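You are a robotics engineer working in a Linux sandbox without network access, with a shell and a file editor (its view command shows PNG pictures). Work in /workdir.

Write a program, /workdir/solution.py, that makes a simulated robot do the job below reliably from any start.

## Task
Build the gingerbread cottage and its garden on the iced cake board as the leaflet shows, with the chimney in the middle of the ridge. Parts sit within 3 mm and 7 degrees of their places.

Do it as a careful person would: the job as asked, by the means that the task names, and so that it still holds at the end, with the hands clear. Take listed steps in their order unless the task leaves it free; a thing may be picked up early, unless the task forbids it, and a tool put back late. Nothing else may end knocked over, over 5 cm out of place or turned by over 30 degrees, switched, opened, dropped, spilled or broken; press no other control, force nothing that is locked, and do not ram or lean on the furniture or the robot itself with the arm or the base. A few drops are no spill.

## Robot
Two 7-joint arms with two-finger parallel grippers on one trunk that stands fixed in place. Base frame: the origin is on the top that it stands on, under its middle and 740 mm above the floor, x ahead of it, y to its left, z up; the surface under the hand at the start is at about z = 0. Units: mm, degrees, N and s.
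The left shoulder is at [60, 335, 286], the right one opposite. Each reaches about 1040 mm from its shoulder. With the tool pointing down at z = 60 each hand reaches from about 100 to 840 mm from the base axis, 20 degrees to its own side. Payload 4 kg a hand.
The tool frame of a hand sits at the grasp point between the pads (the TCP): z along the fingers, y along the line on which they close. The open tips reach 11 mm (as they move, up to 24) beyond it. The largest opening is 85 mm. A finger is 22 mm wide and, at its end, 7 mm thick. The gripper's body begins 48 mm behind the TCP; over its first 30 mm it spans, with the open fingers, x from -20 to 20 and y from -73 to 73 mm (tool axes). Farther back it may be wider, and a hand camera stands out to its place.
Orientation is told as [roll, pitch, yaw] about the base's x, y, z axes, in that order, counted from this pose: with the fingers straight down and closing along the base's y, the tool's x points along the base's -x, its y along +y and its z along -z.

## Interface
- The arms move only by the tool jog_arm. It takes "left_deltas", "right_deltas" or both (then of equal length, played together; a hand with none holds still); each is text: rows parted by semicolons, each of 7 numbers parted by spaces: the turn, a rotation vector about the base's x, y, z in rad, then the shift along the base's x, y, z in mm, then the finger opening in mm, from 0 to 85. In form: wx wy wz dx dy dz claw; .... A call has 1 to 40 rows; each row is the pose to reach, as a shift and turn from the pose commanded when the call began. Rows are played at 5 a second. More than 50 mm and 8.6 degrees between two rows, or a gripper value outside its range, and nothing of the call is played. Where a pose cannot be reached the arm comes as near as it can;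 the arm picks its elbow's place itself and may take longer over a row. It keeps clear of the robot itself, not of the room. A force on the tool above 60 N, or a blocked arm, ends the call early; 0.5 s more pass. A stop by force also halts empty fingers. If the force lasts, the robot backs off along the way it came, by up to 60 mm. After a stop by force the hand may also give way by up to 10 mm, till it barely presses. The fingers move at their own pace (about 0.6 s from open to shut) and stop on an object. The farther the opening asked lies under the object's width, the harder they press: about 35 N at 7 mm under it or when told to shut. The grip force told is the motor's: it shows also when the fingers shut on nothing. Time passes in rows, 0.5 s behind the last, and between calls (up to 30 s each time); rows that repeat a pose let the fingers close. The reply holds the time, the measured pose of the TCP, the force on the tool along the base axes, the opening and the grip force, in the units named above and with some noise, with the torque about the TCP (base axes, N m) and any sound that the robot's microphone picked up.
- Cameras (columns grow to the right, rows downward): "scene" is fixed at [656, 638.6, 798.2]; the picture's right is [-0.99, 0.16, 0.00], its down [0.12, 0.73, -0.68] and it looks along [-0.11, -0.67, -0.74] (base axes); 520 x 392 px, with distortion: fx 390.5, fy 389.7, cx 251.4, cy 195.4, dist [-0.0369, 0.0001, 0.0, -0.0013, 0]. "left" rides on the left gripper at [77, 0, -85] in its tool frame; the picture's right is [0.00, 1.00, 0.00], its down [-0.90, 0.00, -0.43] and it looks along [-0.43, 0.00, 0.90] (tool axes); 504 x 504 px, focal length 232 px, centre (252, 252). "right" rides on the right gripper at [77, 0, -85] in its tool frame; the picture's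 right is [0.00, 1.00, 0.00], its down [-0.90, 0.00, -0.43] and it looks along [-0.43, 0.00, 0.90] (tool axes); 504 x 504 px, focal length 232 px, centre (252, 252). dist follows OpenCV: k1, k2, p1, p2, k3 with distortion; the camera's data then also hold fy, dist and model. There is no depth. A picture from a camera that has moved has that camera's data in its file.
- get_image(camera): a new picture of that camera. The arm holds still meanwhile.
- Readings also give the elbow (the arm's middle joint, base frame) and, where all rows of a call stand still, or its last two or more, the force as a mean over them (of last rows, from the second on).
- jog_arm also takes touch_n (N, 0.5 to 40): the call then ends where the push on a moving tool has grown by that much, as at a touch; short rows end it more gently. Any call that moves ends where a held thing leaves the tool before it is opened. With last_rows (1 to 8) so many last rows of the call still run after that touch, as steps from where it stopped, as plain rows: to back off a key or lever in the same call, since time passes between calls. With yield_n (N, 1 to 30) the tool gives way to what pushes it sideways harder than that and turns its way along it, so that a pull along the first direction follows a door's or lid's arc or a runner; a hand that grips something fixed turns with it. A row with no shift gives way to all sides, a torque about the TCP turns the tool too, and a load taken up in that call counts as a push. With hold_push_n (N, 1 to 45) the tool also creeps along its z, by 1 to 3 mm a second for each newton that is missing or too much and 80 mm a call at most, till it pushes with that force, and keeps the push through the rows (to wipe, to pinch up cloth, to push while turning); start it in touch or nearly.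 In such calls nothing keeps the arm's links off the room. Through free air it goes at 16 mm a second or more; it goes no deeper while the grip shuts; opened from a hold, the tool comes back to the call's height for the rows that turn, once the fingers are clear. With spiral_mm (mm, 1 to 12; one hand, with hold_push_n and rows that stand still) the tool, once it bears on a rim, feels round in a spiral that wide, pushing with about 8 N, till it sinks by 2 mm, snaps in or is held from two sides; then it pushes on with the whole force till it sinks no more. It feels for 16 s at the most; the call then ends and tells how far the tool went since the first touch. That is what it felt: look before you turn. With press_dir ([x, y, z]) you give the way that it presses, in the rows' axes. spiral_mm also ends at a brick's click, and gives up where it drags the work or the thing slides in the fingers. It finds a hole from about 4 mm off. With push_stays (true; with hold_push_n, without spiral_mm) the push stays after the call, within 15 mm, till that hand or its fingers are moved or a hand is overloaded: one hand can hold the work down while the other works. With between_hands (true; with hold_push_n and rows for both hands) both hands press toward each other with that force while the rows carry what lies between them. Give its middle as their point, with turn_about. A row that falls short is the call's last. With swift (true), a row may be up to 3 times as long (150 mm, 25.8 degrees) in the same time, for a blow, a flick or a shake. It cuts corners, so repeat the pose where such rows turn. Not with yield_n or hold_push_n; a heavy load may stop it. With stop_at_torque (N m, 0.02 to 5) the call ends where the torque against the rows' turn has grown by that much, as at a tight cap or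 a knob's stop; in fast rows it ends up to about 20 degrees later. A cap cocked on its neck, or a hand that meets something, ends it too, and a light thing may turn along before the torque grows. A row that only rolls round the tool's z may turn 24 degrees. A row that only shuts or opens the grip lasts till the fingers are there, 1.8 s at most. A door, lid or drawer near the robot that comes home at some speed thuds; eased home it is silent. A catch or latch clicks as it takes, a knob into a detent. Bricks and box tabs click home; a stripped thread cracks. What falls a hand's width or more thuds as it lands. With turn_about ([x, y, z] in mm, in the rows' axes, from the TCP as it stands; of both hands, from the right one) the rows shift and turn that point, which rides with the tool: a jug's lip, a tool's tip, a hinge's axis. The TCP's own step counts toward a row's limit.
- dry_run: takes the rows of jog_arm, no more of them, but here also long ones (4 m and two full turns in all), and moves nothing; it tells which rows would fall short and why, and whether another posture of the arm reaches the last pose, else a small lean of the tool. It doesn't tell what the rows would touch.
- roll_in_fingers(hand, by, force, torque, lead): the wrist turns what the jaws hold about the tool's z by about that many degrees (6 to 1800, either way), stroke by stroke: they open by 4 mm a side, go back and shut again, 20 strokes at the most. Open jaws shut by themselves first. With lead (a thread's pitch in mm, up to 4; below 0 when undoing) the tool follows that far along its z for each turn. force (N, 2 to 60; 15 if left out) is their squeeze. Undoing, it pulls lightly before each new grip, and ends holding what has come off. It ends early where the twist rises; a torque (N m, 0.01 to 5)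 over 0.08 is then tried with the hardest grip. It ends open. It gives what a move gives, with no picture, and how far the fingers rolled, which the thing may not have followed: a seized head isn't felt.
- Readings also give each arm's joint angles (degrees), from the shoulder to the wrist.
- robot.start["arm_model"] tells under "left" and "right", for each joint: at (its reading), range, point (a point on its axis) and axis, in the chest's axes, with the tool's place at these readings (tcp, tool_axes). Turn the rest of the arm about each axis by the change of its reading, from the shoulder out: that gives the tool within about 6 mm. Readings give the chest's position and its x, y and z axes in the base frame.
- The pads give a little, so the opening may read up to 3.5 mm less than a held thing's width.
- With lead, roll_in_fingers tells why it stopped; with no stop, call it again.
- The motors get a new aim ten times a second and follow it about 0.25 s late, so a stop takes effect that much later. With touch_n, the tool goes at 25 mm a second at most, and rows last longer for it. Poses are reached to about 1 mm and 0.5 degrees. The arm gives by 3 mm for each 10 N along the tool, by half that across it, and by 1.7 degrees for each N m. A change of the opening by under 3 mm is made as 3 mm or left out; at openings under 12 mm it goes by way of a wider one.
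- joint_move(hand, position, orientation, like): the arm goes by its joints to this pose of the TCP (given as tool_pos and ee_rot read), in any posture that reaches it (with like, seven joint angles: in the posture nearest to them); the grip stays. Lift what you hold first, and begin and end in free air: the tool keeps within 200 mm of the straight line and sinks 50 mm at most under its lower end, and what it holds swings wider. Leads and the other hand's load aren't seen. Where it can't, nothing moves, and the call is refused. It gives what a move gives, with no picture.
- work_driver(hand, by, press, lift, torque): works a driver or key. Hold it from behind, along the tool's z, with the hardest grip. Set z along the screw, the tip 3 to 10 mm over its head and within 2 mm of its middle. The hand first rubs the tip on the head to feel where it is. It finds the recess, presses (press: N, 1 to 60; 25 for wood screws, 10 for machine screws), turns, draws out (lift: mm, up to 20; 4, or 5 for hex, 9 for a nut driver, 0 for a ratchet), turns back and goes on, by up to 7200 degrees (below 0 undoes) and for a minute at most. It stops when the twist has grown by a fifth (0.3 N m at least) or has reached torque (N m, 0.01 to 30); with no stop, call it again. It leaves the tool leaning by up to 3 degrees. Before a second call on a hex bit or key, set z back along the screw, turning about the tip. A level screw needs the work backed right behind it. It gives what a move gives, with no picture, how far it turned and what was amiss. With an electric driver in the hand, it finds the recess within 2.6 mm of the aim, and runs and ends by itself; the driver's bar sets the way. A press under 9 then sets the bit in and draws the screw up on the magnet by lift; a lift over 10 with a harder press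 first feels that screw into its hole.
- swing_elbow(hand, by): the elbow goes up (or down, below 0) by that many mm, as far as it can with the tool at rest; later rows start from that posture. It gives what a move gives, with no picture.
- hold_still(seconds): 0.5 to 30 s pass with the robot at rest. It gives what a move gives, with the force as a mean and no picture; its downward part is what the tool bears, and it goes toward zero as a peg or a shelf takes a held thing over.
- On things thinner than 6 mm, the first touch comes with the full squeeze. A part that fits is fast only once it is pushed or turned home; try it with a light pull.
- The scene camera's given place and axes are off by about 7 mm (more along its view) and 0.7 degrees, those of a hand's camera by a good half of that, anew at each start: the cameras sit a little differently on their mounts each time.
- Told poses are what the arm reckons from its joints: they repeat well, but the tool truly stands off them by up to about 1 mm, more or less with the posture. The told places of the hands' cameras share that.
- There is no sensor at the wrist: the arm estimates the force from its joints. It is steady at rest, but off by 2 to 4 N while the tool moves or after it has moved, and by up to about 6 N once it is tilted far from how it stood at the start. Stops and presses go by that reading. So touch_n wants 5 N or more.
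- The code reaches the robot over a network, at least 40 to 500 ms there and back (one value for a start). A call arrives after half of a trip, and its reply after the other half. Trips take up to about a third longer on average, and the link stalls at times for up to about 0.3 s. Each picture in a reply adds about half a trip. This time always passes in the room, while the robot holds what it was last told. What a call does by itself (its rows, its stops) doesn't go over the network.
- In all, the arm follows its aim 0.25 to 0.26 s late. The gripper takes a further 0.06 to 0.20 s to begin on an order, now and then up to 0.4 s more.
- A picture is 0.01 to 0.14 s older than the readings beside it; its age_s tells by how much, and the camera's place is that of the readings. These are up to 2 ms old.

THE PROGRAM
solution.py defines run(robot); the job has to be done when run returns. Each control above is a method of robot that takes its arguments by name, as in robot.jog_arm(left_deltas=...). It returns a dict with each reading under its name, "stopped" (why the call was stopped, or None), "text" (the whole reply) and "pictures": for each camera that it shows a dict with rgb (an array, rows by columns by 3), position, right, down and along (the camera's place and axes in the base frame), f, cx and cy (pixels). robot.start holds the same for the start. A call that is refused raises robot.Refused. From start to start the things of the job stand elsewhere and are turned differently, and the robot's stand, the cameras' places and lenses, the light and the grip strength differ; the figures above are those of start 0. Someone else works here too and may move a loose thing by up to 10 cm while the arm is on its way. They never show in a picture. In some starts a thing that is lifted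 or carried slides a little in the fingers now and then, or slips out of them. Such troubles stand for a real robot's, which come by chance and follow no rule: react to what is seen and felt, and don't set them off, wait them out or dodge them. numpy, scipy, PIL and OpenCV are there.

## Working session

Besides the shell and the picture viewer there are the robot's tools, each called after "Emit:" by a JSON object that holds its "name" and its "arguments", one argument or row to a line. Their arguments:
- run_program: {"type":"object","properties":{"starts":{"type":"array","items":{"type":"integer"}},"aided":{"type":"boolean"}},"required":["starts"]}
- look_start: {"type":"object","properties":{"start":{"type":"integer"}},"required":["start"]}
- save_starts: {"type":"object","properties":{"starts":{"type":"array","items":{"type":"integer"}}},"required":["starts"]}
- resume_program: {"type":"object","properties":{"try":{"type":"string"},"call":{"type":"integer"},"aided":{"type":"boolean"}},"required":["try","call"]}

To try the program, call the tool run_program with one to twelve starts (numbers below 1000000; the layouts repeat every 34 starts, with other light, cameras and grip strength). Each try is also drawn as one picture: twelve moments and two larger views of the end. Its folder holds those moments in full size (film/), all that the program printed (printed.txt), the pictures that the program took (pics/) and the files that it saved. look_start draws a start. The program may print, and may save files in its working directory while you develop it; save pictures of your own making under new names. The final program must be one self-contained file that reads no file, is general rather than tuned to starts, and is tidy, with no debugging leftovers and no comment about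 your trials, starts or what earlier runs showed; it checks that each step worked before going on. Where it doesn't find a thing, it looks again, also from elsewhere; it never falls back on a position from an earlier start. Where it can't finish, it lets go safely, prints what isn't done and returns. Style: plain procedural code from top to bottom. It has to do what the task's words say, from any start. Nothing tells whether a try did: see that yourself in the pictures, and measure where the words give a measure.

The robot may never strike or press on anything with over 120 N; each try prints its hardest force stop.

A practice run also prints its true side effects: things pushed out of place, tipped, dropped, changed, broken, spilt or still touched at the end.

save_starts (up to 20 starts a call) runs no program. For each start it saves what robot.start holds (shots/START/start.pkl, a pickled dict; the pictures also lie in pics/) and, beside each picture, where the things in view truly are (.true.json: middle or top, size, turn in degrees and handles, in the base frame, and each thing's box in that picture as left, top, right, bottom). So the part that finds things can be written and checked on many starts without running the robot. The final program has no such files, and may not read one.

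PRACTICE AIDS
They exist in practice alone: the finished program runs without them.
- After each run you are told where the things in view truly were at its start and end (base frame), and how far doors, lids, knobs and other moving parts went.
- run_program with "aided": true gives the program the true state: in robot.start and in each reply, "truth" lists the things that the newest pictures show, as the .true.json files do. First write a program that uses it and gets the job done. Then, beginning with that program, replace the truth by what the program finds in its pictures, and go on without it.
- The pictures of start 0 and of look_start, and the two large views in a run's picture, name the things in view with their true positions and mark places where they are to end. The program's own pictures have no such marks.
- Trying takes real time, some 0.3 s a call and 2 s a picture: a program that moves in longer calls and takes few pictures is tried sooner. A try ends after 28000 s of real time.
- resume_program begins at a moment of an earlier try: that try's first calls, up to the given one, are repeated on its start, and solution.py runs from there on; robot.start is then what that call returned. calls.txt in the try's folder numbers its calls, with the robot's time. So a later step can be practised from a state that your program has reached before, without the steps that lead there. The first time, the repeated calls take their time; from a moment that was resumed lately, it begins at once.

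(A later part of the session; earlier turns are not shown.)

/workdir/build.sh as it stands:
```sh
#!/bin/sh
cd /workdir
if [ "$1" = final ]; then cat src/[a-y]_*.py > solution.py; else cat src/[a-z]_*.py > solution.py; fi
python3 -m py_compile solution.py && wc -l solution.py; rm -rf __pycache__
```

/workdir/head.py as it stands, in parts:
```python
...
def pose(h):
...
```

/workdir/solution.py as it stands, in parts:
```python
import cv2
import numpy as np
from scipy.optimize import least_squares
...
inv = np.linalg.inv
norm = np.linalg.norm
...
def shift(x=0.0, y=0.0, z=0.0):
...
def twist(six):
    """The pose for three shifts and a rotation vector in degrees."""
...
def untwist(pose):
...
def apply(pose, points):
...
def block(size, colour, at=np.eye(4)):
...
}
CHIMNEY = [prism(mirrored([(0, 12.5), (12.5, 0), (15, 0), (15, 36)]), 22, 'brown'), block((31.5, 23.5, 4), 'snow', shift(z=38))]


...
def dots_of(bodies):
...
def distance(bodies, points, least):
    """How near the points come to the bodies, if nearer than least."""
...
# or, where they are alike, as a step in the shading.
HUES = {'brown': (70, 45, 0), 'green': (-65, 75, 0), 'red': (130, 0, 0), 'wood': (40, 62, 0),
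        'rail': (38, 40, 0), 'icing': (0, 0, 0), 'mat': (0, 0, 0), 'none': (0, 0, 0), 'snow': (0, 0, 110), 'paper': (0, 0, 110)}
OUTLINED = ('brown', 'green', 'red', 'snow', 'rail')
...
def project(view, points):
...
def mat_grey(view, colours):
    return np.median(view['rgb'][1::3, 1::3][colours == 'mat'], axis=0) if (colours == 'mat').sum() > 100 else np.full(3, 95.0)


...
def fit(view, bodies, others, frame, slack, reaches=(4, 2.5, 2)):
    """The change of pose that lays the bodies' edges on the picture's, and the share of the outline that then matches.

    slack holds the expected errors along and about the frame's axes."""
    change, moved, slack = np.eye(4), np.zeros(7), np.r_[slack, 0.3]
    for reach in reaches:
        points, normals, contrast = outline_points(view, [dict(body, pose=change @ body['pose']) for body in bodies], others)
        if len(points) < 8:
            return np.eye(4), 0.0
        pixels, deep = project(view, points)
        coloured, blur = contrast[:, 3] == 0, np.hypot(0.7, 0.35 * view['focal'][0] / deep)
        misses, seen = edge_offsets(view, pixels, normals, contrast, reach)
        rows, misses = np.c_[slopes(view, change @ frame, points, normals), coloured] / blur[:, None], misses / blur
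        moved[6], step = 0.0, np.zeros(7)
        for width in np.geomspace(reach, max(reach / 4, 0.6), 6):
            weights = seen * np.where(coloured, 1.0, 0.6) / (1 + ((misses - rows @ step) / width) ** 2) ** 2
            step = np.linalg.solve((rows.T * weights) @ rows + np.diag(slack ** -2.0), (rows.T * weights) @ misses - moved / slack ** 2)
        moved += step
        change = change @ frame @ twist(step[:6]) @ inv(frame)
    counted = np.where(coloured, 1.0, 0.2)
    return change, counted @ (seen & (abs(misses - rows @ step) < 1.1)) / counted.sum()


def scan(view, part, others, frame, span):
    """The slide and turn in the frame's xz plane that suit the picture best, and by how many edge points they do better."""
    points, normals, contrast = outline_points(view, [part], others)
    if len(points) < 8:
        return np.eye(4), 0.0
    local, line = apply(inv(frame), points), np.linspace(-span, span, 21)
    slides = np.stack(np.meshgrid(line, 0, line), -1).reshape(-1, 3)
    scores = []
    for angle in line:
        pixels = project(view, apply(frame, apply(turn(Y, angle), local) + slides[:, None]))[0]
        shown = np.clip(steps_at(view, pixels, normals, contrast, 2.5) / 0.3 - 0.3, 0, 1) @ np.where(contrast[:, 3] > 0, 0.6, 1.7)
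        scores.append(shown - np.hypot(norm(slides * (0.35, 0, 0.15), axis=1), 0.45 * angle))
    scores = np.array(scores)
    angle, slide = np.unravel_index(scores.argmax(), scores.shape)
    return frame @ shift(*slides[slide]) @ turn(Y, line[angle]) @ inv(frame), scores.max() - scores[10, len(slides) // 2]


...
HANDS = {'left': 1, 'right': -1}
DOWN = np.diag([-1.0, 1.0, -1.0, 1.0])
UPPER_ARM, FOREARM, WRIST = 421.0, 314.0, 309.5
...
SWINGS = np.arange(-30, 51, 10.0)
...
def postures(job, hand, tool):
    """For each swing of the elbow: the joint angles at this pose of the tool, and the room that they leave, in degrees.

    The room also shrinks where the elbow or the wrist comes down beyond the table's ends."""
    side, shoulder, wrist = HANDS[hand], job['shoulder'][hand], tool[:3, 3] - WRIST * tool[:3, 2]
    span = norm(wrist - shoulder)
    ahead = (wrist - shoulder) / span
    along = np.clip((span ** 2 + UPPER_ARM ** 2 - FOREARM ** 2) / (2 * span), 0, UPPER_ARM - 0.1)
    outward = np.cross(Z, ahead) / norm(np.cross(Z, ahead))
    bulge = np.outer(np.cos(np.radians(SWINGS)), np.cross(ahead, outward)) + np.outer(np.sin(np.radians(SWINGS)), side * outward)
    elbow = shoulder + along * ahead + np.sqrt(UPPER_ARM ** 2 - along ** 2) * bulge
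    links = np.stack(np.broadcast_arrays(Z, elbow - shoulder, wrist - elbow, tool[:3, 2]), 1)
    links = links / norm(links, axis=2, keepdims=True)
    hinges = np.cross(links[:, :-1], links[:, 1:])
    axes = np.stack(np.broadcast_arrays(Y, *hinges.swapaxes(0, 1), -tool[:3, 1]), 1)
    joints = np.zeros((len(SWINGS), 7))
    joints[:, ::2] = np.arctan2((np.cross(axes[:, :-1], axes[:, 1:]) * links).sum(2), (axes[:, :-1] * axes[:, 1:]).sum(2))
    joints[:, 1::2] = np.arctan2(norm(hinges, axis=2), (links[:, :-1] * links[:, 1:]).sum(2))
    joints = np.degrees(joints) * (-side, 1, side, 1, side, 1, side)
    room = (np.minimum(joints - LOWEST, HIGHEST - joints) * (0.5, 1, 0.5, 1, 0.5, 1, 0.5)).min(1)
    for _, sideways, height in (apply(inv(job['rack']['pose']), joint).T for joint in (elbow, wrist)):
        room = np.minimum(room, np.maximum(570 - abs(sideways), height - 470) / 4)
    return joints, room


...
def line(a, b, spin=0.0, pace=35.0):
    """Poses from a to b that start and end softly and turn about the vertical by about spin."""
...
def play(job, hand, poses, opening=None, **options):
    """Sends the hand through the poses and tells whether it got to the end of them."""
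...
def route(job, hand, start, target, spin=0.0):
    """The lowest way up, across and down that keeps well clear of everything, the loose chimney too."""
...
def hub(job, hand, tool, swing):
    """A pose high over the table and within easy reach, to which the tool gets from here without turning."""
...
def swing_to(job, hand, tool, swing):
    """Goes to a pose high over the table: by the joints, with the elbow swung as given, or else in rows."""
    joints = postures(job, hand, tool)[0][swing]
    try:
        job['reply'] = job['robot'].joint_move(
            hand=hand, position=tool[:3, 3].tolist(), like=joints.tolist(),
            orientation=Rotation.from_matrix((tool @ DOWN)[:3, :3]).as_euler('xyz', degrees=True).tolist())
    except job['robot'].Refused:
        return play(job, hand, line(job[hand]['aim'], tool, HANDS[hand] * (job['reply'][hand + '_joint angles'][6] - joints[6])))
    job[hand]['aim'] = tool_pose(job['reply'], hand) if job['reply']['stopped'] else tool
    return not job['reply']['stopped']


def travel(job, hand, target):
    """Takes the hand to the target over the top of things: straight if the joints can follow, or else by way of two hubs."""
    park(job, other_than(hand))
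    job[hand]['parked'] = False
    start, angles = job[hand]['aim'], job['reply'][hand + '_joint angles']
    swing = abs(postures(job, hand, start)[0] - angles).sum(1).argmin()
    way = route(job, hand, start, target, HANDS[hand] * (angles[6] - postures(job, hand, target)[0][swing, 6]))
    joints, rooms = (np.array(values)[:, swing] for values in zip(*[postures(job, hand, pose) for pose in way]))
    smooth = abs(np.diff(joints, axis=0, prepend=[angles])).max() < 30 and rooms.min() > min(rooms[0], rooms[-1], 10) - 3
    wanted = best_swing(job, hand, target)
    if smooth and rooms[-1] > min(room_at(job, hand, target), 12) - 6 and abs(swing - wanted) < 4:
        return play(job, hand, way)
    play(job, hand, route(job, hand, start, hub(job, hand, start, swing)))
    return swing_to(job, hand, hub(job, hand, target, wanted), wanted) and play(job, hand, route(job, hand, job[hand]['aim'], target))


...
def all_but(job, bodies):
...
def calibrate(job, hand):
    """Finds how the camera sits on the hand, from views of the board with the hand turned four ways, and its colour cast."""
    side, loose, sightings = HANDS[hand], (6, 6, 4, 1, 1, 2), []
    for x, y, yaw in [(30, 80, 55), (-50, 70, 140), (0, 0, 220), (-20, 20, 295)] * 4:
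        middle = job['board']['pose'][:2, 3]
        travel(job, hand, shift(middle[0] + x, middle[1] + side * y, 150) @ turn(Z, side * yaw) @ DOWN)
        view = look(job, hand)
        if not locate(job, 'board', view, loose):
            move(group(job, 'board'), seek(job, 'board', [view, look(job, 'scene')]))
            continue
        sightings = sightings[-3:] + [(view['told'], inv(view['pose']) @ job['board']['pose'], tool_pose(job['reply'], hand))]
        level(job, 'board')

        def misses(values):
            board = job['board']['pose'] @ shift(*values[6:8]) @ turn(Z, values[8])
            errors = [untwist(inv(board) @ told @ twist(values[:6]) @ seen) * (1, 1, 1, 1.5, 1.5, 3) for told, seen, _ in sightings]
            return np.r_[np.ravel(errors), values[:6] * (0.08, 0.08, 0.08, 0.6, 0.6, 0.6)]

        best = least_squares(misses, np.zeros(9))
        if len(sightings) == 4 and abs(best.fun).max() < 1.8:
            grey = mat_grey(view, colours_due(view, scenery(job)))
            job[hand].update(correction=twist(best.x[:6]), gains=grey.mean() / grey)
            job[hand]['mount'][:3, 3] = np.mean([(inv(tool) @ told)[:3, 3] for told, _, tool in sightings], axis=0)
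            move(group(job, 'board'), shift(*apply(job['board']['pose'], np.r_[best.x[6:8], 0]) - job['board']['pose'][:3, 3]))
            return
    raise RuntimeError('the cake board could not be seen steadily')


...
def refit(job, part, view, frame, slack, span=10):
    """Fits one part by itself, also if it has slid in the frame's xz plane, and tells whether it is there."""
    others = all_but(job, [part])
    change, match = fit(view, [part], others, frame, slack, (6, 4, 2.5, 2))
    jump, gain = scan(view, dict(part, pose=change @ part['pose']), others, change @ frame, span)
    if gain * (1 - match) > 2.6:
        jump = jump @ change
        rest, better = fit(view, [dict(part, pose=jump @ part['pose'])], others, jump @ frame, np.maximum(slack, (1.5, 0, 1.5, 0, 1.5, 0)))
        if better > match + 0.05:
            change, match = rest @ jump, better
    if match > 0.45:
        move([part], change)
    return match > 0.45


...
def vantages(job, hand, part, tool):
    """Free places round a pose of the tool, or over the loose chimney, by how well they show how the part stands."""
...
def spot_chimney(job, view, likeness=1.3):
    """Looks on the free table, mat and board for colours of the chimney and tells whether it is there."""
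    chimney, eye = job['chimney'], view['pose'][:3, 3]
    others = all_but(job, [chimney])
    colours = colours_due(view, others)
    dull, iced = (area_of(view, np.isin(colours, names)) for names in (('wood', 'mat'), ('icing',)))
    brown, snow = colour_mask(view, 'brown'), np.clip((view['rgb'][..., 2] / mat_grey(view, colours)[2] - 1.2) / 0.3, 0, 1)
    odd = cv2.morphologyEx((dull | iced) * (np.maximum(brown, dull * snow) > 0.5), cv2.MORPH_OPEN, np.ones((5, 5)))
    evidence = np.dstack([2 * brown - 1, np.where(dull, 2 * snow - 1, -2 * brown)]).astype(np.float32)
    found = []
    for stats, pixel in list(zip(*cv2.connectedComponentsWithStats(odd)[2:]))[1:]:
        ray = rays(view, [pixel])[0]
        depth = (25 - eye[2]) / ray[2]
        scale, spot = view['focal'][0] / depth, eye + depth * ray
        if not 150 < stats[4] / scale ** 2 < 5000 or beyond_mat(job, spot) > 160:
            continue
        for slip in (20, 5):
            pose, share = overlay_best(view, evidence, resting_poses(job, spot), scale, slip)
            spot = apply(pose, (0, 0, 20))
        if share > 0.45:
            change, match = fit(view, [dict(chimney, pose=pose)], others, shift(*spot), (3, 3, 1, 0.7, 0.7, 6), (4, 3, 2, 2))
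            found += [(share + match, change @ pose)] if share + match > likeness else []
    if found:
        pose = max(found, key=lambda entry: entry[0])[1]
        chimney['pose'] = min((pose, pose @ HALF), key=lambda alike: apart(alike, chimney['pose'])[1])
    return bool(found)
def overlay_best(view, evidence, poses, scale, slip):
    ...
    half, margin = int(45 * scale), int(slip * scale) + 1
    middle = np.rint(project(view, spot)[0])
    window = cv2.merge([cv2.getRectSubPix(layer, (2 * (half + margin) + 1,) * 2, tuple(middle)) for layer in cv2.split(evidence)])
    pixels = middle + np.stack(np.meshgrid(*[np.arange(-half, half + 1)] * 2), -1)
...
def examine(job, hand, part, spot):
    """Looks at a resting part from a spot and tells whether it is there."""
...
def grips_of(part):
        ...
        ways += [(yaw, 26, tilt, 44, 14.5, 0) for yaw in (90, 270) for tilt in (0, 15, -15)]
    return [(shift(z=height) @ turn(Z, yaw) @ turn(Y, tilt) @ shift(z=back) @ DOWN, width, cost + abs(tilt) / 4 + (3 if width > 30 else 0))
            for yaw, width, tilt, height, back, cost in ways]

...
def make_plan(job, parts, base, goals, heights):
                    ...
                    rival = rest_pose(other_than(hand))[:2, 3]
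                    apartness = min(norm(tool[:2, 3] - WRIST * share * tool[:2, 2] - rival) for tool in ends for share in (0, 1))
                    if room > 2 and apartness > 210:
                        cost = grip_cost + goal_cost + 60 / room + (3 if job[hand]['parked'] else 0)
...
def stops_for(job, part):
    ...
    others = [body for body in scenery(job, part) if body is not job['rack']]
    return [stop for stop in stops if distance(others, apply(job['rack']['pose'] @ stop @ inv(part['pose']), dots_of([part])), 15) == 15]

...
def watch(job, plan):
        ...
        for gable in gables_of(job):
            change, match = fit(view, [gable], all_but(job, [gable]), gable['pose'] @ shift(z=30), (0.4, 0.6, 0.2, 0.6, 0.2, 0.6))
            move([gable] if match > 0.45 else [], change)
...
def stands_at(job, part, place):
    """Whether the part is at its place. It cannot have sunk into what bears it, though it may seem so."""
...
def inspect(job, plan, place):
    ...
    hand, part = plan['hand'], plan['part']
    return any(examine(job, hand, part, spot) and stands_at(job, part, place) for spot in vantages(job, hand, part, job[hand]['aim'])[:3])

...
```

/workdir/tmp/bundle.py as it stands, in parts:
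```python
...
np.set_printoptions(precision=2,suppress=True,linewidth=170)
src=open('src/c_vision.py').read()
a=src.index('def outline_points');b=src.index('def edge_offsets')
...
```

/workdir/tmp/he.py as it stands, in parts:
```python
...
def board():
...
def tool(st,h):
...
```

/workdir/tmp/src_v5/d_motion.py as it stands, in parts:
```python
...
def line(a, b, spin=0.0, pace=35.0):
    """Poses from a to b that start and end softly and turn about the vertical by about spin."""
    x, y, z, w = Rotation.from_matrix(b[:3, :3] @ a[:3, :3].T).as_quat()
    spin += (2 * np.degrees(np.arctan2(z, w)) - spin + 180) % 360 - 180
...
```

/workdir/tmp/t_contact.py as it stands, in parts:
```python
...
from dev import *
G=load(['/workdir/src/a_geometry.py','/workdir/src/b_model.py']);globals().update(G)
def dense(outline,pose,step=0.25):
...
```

```bash
cd /workdir && python3 - <<'E'
def sub(f,a,b):
    f='src/'+f+'.py';s=open(f).read();assert s.count(a)==1,(f,a,s.count(a));open(f,'w').write(s.replace(a,b))
sub('b_model',"22, 'brown'), block((31.5","22, 'brown'),\n           block((31.5")
sub('c_vision',"""HUES = {'brown': (70, 45, 0), 'green': (-65, 75, 0), 'red': (130, 0, 0), 'wood': (40, 62, 0),
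        'rail': (38, 40, 0), 'icing'""","""HUES = {'brown': (70, 45, 0), 'green': (-65, 75, 0), 'red': (130, 0, 0), 'wood': (40, 62, 0), 'rail': (38, 40, 0),
        'icing'""")
sub('c_vision',"""    return np.median(view['rgb'][1::3, 1::3][colours == 'mat'], axis=0) if (colours == 'mat').sum() > 100 else np.full(3, 95.0)""",
"""    greys = view['rgb'][1::3, 1::3][colours == 'mat']
    return np.median(greys, axis=0) if len(greys) > 100 else np.full(3, 95.0)""")
sub('c_vision',"""            step = np.linalg.solve((rows.T * weights) @ rows + np.diag(slack ** -2.0), (rows.T * weights) @ misses - moved / slack ** 2)""",
"""            weighted = rows.T * weights
            step = np.linalg.solve(weighted @ rows + np.diag(slack ** -2.0), weighted @ misses - moved / slack ** 2)""")
sub('c_vision',"""    scores = []
""","""    worth, scores = np.where(contrast[:, 3] > 0, 0.6, 1.7), []
""")
sub('c_vision',"0, 1) @ np.where(contrast[:, 3] > 0, 0.6, 1.7)","0, 1) @ worth")
sub('d_motion',"""    bulge = np.outer(np.cos(np.radians(SWINGS)), np.cross(ahead, outward)) + np.outer(np.sin(np.radians(SWINGS)), side * outward)""",
"""    swings = np.radians(SWINGS)
    bulge = np.outer(np.cos(swings), np.cross(ahead, outward)) + np.outer(np.sin(swings), side * outward)""")
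sub('d_motion',"""        return play(job, hand, line(job[hand]['aim'], tool, HANDS[hand] * (job['reply'][hand + '_joint angles'][6] - joints[6])))""",
"""        spin = HANDS[hand] * (job['reply'][hand + '_joint angles'][6] - joints[6])
        return play(job, hand, line(job[hand]['aim'], tool, spin))""")
sub('d_motion',"""    return swing_to(job, hand, hub(job, hand, target, wanted), wanted) and play(job, hand, route(job, hand, job[hand]['aim'], target))""",
"""    swung = swing_to(job, hand, hub(job, hand, target, wanted), wanted)
    return swung and play(job, hand, route(job, hand, job[hand]['aim'], target))""")
sub('e_find',"""            errors = [untwist(inv(board) @ told @ twist(values[:6]) @ seen) * (1, 1, 1, 1.5, 1.5, 3) for told, seen, _ in sightings]
            return np.r_[np.ravel(errors), values""","""            errors = np.array([untwist(inv(board) @ told @ twist(values[:6]) @ seen) for told, seen, _ in sightings])
            return np.r_[np.ravel(errors * (1, 1, 1, 1.5, 1.5, 3)), values""")
sub('e_find',"""shift(*apply(job['board']['pose'], np.r_[best.x[6:8], 0]) - job['board']['pose'][:3, 3]))""","""shift(*job['board']['pose'][:3, :2] @ best.x[6:8]))""")
sub('e_find',"""        jump = jump @ change
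        rest, better = fit(view, [dict(part, pose=jump @ part['pose'])], others, jump @ frame, np.maximum(slack, (1.5, 0, 1.5, 0, 1.5, 0)))""",
"""        jump, wider = jump @ change, np.maximum(slack, (1.5, 0, 1.5, 0, 1.5, 0))
        rest, better = fit(view, [dict(part, pose=jump @ part['pose'])], others, jump @ frame, wider)""")
sub('e_find',"""                change, match = fit(view, [dict(chimney, pose=pose)], others, shift(*spot), (3, 3, 1, 0.7, 0.7, 6), (4, 3, 2, 2))
                on_head = pose[2, 2] < -0.5
""","""                slack, on_head = (3, 3, 1, 0.7, 0.7, 6), pose[2, 2] < -0.5
                change, match = fit(view, [dict(chimney, pose=pose)], others, shift(*spot), slack, (4, 3, 2, 2))
""")
sub('e_find',"""    middle = np.rint(project(view, spot)[0])
    window = cv2.merge([cv2.getRectSubPix(layer, (2 * (half + margin) + 1,) * 2, tuple(middle)) for layer in cv2.split(evidence)])""",
"""    middle, size = np.rint(project(view, spot)[0]), 2 * (half + margin) + 1
    window = cv2.merge([cv2.getRectSubPix(layer, (size, size), tuple(middle)) for layer in cv2.split(evidence)])""")
sub('f_plan',"@ DOWN, width, cost + abs","@ DOWN, width,\n             cost + abs")
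sub('f_plan',"""                    apartness = min(norm(tool[:2, 3] - WRIST * share * tool[:2, 2] - rival) for tool in ends for share in (0, 1))
                    if room > 2 and apartness > 210:""","""                    away = min(norm(tool[:2, 3] - back * tool[:2, 2] - rival) for tool in ends for back in (0, WRIST))
                    if room > 2 and away > 210:""")
sub('f_plan',"""    return [stop for stop in stops if distance(others, apply(job['rack']['pose'] @ stop @ inv(part['pose']), dots_of([part])), 15) == 15]""",
"""    return [stop for stop in stops if distance(others, dots_of([dict(part, pose=job['rack']['pose'] @ stop)]), 15) == 15]""")
sub('g_task',"""            change, match = fit(view, [gable], all_but(job, [gable]), gable['pose'] @ shift(z=30), (0.4, 0.6, 0.2, 0.6, 0.2, 0.6))""",
"""            joint, slack = gable['pose'] @ shift(z=30), (0.4, 0.6, 0.2, 0.6, 0.2, 0.6)
            change, match = fit(view, [gable], all_but(job, [gable]), joint, slack)""")
sub('g_task',"""    return any(examine(job, hand, part, spot) and stands_at(job, part, place) for spot in vantages(job, hand, part, job[hand]['aim'])[:3])""",
"""    spots = vantages(job, hand, part, job[hand]['aim'])[:3]
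    return any(examine(job, hand, part, spot) and stands_at(job, part, place) for spot in spots)""")
sub('a_geometry',"import cv2\n",'''"""Builds the gingerbread cottage and its garden on the cake board.

A model of the kit is fitted to the cameras' pictures. Each part is then looked at, taken with a light grip,
set in under watch and inspected before the next step of the leaflet begins.
"""
import cv2
''')
E
./build.sh final && awk 'length>126' solution.py; python3 - <<'E'
import ast,re,builtins
s=open('/workdir/solution.py').read();t=ast.parse(s)
top=[n.name for n in t.body if isinstance(n,ast.FunctionDef)]+[x.id for n in t.body if isinstance(n,ast.Assign) for tt in n.targets for x in ast.walk(tt) if isinstance(x,ast.Name)]
loads={n.id for n in ast.walk(t) if isinstance(n,ast.Name) and isinstance(n.ctx,ast.Load)}
print('unused top',[n for n in top if n not in loads])
for f in t.body:
    if isinstance(f,ast.FunctionDef):
        st={n.id for n in ast.walk(f) if isinstance(n,ast.Name) and isinstance(n.ctx,ast.Store)}|{a.arg for g in ast.walk(f) if isinstance(g,(ast.FunctionDef,ast.Lambda)) for a in g.args.args+([g.args.vararg] if g.args.vararg else [])+([g.args.kwarg] if g.args.kwarg else [])}|{g.name for g in ast.walk(f) if isinstance(g,ast.FunctionDef) and g is not f}|{g.name for g in ast.walk(f) if isinstance(g,ast.ExceptHandler) and g.name}
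        ld={n.id for n in ast.walk(f) if isinstance(n,ast.Name) and isinstance(n.ctx,ast.Load)}
        u=st-ld-{'_'};und=ld-st-set(top)-set(dir(builtins))-{'np','cv2','Rotation','least_squares'}
        sh=st&set(top)
        if u or und or sh: print(f.name,'unused',u,'undefined',und,'shadows',sh)
E
```

```text
1231 solution.py
unused top ['run']
scan unused set() undefined set() shadows {'line'}
search unused set() undefined set() shadows {'level'}
line unused {'x', 'y'} undefined set() shadows set()
route unused set() undefined set() shadows {'level'}
make_plan unused set() undefined set() shadows {'take'}
```

```bash
cd /workdir && python3 - <<'E'
import re
def rename(f,fn,a,b):
    f='src/'+f+'.py';s=open(f).read();i=s.index('def %s('%fn);j=s.find('\n\n\n',i);j=len(s) if j<0 else j
    open(f,'w').write(s[:i]+re.sub(r'\b%s\b'%a,b,s[i:j])+s[j:])
rename('c_vision','scan','line','amounts');rename('c_vision','search','level','layer');rename('d_motion','route','level','height');rename('f_plan','make_plan','take','pick')
s=open('src/d_motion.py').read().replace("x, y, z, w = Rotation.from_matrix(b[:3, :3] @ a[:3, :3].T).as_quat()","z, w = Rotation.from_matrix(b[:3, :3] @ a[:3, :3].T).as_quat()[2:]");open('src/d_motion.py','w').write(s)
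E
./build.sh final && diff <(cat tmp/src_v5/[a-y]_*.py) solution.py | grep '^>' | cut -c1-150 | head -100; cp -r src tmp/src_v6
```

```text
1231 solution.py
> """Builds the gingerbread cottage and its garden on the cake board.
> 
> A model of the kit is fitted to the cameras' pictures. Each part is then looked at, taken with a light grip,
> set in under watch and inspected before the next step of the leaflet begins.
> """
> CHIMNEY = [prism(mirrored([(0, 12.5), (12.5, 0), (15, 0), (15, 36)]), 22, 'brown'),
>            block((31.5, 23.5, 4), 'snow', shift(z=38))]
> 
> # How the loose chimney can stand or lie: its turn, the height of its middle and the turn after which it looks the same.
> CHIMNEY_RESTS = (np.eye(4), 20, 180), (turn(X, 180), 20, 180), (turn(Y, 88.4), 15.6, 360), (turn(X, 88.4), 11.6, 360)
> HUES = {'brown': (70, 45, 0), 'green': (-65, 75, 0), 'red': (130, 0, 0), 'wood': (40, 62, 0), 'rail': (38, 40, 0),
>         'icing': (0, 0, 0), 'mat': (0, 0, 0), 'none': (0, 0, 0), 'snow': (0, 0, 110), 'paper': (0, 0, 110)}
>     greys = view['rgb'][1::3, 1::3][colours == 'mat']
>     return np.median(greys, axis=0) if len(greys) > 100 else np.full(3, 95.0)
>             weighted = rows.T * weights
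>             step = np.linalg.solve(weighted @ rows + np.diag(slack ** -2.0), weighted @ misses - moved / slack ** 2)
>     local, amounts = apply(inv(frame), points), np.linspace(-span, span, 21)
>     slides = np.stack(np.meshgrid(amounts, 0, amounts), -1).reshape(-1, 3)
>     worth, scores = np.where(contrast[:, 3] > 0, 0.6, 1.7), []
>     for angle in amounts:
>         shown = np.clip(steps_at(view, pixels, normals, contrast, 2.5) / 0.3 - 0.3, 0, 1) @ worth
>     return frame @ shift(*slides[slide]) @ turn(Y, amounts[angle]) @ inv(frame), scores.max() - scores[10, len(slides) // 2]
>     for colour, layer in {(colour, int(point[2] // 15)) for colour, point in marks}:
>         grid = np.stack(np.meshgrid(xs, ys, [middle[2] + 15 * layer + 6], indexing='ij'), -1)[:, :, 0]
>         maps[colour, layer] = cv2.GaussianBlur(evidence, None, 4 / step) - cv2.GaussianBlur(evidence, None, 24 / step)
>     swings = np.radians(SWINGS)
>     bulge = np.outer(np.cos(swings), np.cross(ahead, outward)) + np.outer(np.sin(swings), side * outward)
>     z, w = Rotation.from_matrix(b[:3, :3] @ a[:3, :3].T).as_quat()[2:]
>     for height in range(66, 320, 14):
>         a, b = (shift(z=max(height - low, 0)) @ tool for tool, low in zip((start, target), lows))
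>         spin = HANDS[hand] * (job['reply'][hand + '_joint angles'][6] - joints[6])
>         return play(job, hand, line(job[hand]['aim'], tool, spin))
>     swung = swing_to(job, hand, hub(job, hand, target, wanted), wanted)
>     return swung and play(job, hand, route(job, hand, job[hand]['aim'], target))
>             errors = np.array([untwist(inv(board) @ told @ twist(values[:6]) @ seen) for told, seen, _ in sightings])
>             return np.r_[np.ravel(errors * (1, 1, 1, 1.5, 1.5, 3)), values[:6] * (0.08, 0.08, 0.08, 0.6, 0.6, 0.6)]
>             move(group(job, 'board'), shift(*job['board']['pose'][:3, :2] @ best.x[6:8]))
>         jump, wider = jump @ change, np.maximum(slack, (1.5, 0, 1.5, 0, 1.5, 0))
>         rest, better = fit(view, [dict(part, pose=jump @ part['pose'])], others, jump @ frame, wider)
> def resting_poses(job, spot, rest, height, turns):
>     """The poses in which the chimney can rest in this way with its middle over a spot."""
>     return [shift(spot[0], spot[1], floor + height) @ turn(Z, yaw) @ rest @ shift(z=-20) for yaw in range(0, turns, 12)]
>         scale = view['focal'][0] / depth
>         if not 150 < stats[4] / scale ** 2 < 5000 or beyond_mat(job, eye + depth * ray) > 160:
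>         for rest in CHIMNEY_RESTS:
>             spot = eye + depth * ray
>             for slip in (20, 5):
>                 pose, share = overlay_best(view, evidence, resting_poses(job, spot, *rest), scale, slip)
>                 spot = apply(pose, (0, 0, 20))
>             if share > 0.45:
>                 slack, on_head = (3, 3, 1, 0.7, 0.7, 6), pose[2, 2] < -0.5
>                 change, match = fit(view, [dict(chimney, pose=pose)], others, shift(*spot), slack, (4, 3, 2, 2))
>                 found += [(share + match - 0.2 * on_head, change @ pose)] if share + match > likeness else []
>     middle, size = np.rint(project(view, spot)[0]), 2 * (half + margin) + 1
>     window = cv2.merge([cv2.getRectSubPix(layer, (size, size), tuple(middle)) for layer in cv2.split(evidence)])
>         stances += [(side * tilt, 17, 20, 0) for side in (1, -1) for tilt in (125, 145)]
>     return [(shift(z=height) @ turn(Z, yaw) @ turn(Y, tilt) @ shift(z=back) @ DOWN, width,
>              cost + abs(tilt) / 4 + (3 if width > 30 else 0))
>                 pick, leave = part['pose'] @ grip, job[base]['pose'] @ goal @ grip
>                 if max(pick[2, 2], leave[2, 2]) > -0.4:
>                     ends = [pick, shift(z=70) @ pick, leave, shift(z=heights[0] + 50) @ leave]
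>                     away = min(norm(tool[:2, 3] - back * tool[:2, 2] - rival) for tool in ends for back in (0, WRIST))
>                     if room > 2 and away > 210:
>                         cost += max(-HANDS[hand] * pick[1, 3], 0) / 25 + 40 * max(-leave[2, 0] - 0.45, 0)
>     """Free places in the rack's frame where a part can wait: between rails, or on the mat for the chimney.
> 
>     A chimney that stands on its head is laid on its side."""
>         pose = part['pose'] if part['pose'][2, 2] > -0.5 else turn(Y, 88.4)
>         rest = inv(shift(pose[0, 3], pose[1, 3], dots_of([dict(part, pose=pose)])[:, 2].min())) @ pose
>         stops = [shift(x, y) @ turn(Z, yaw) @ rest for x in (40, 120) for y in (370, -370) for yaw in range(0, 360, 30)]
>     return [stop for stop in stops if distance(others, dots_of([dict(part, pose=job['rack']['pose'] @ stop)]), 15) == 15]
>             joint, slack = gable['pose'] @ shift(z=30), (0.4, 0.6, 0.2, 0.6, 0.2, 0.6)
>             change, match = fit(view, [gable], all_but(job, [gable]), joint, slack)
>     """Where the held part is to be let go. A slab follows the gables' pegs, a little to one side after many misses."""
>     return seat @ shift(np.mean(pegs, axis=0)[0] + (0, 0, 0, 0.7, -0.7)[plan['part']['misses'] % 5])
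>     spots = vantages(job, hand, part, job[hand]['aim'])[:3]
>     return any(examine(job, hand, part, spot) and stands_at(job, part, place) for spot in spots)
```

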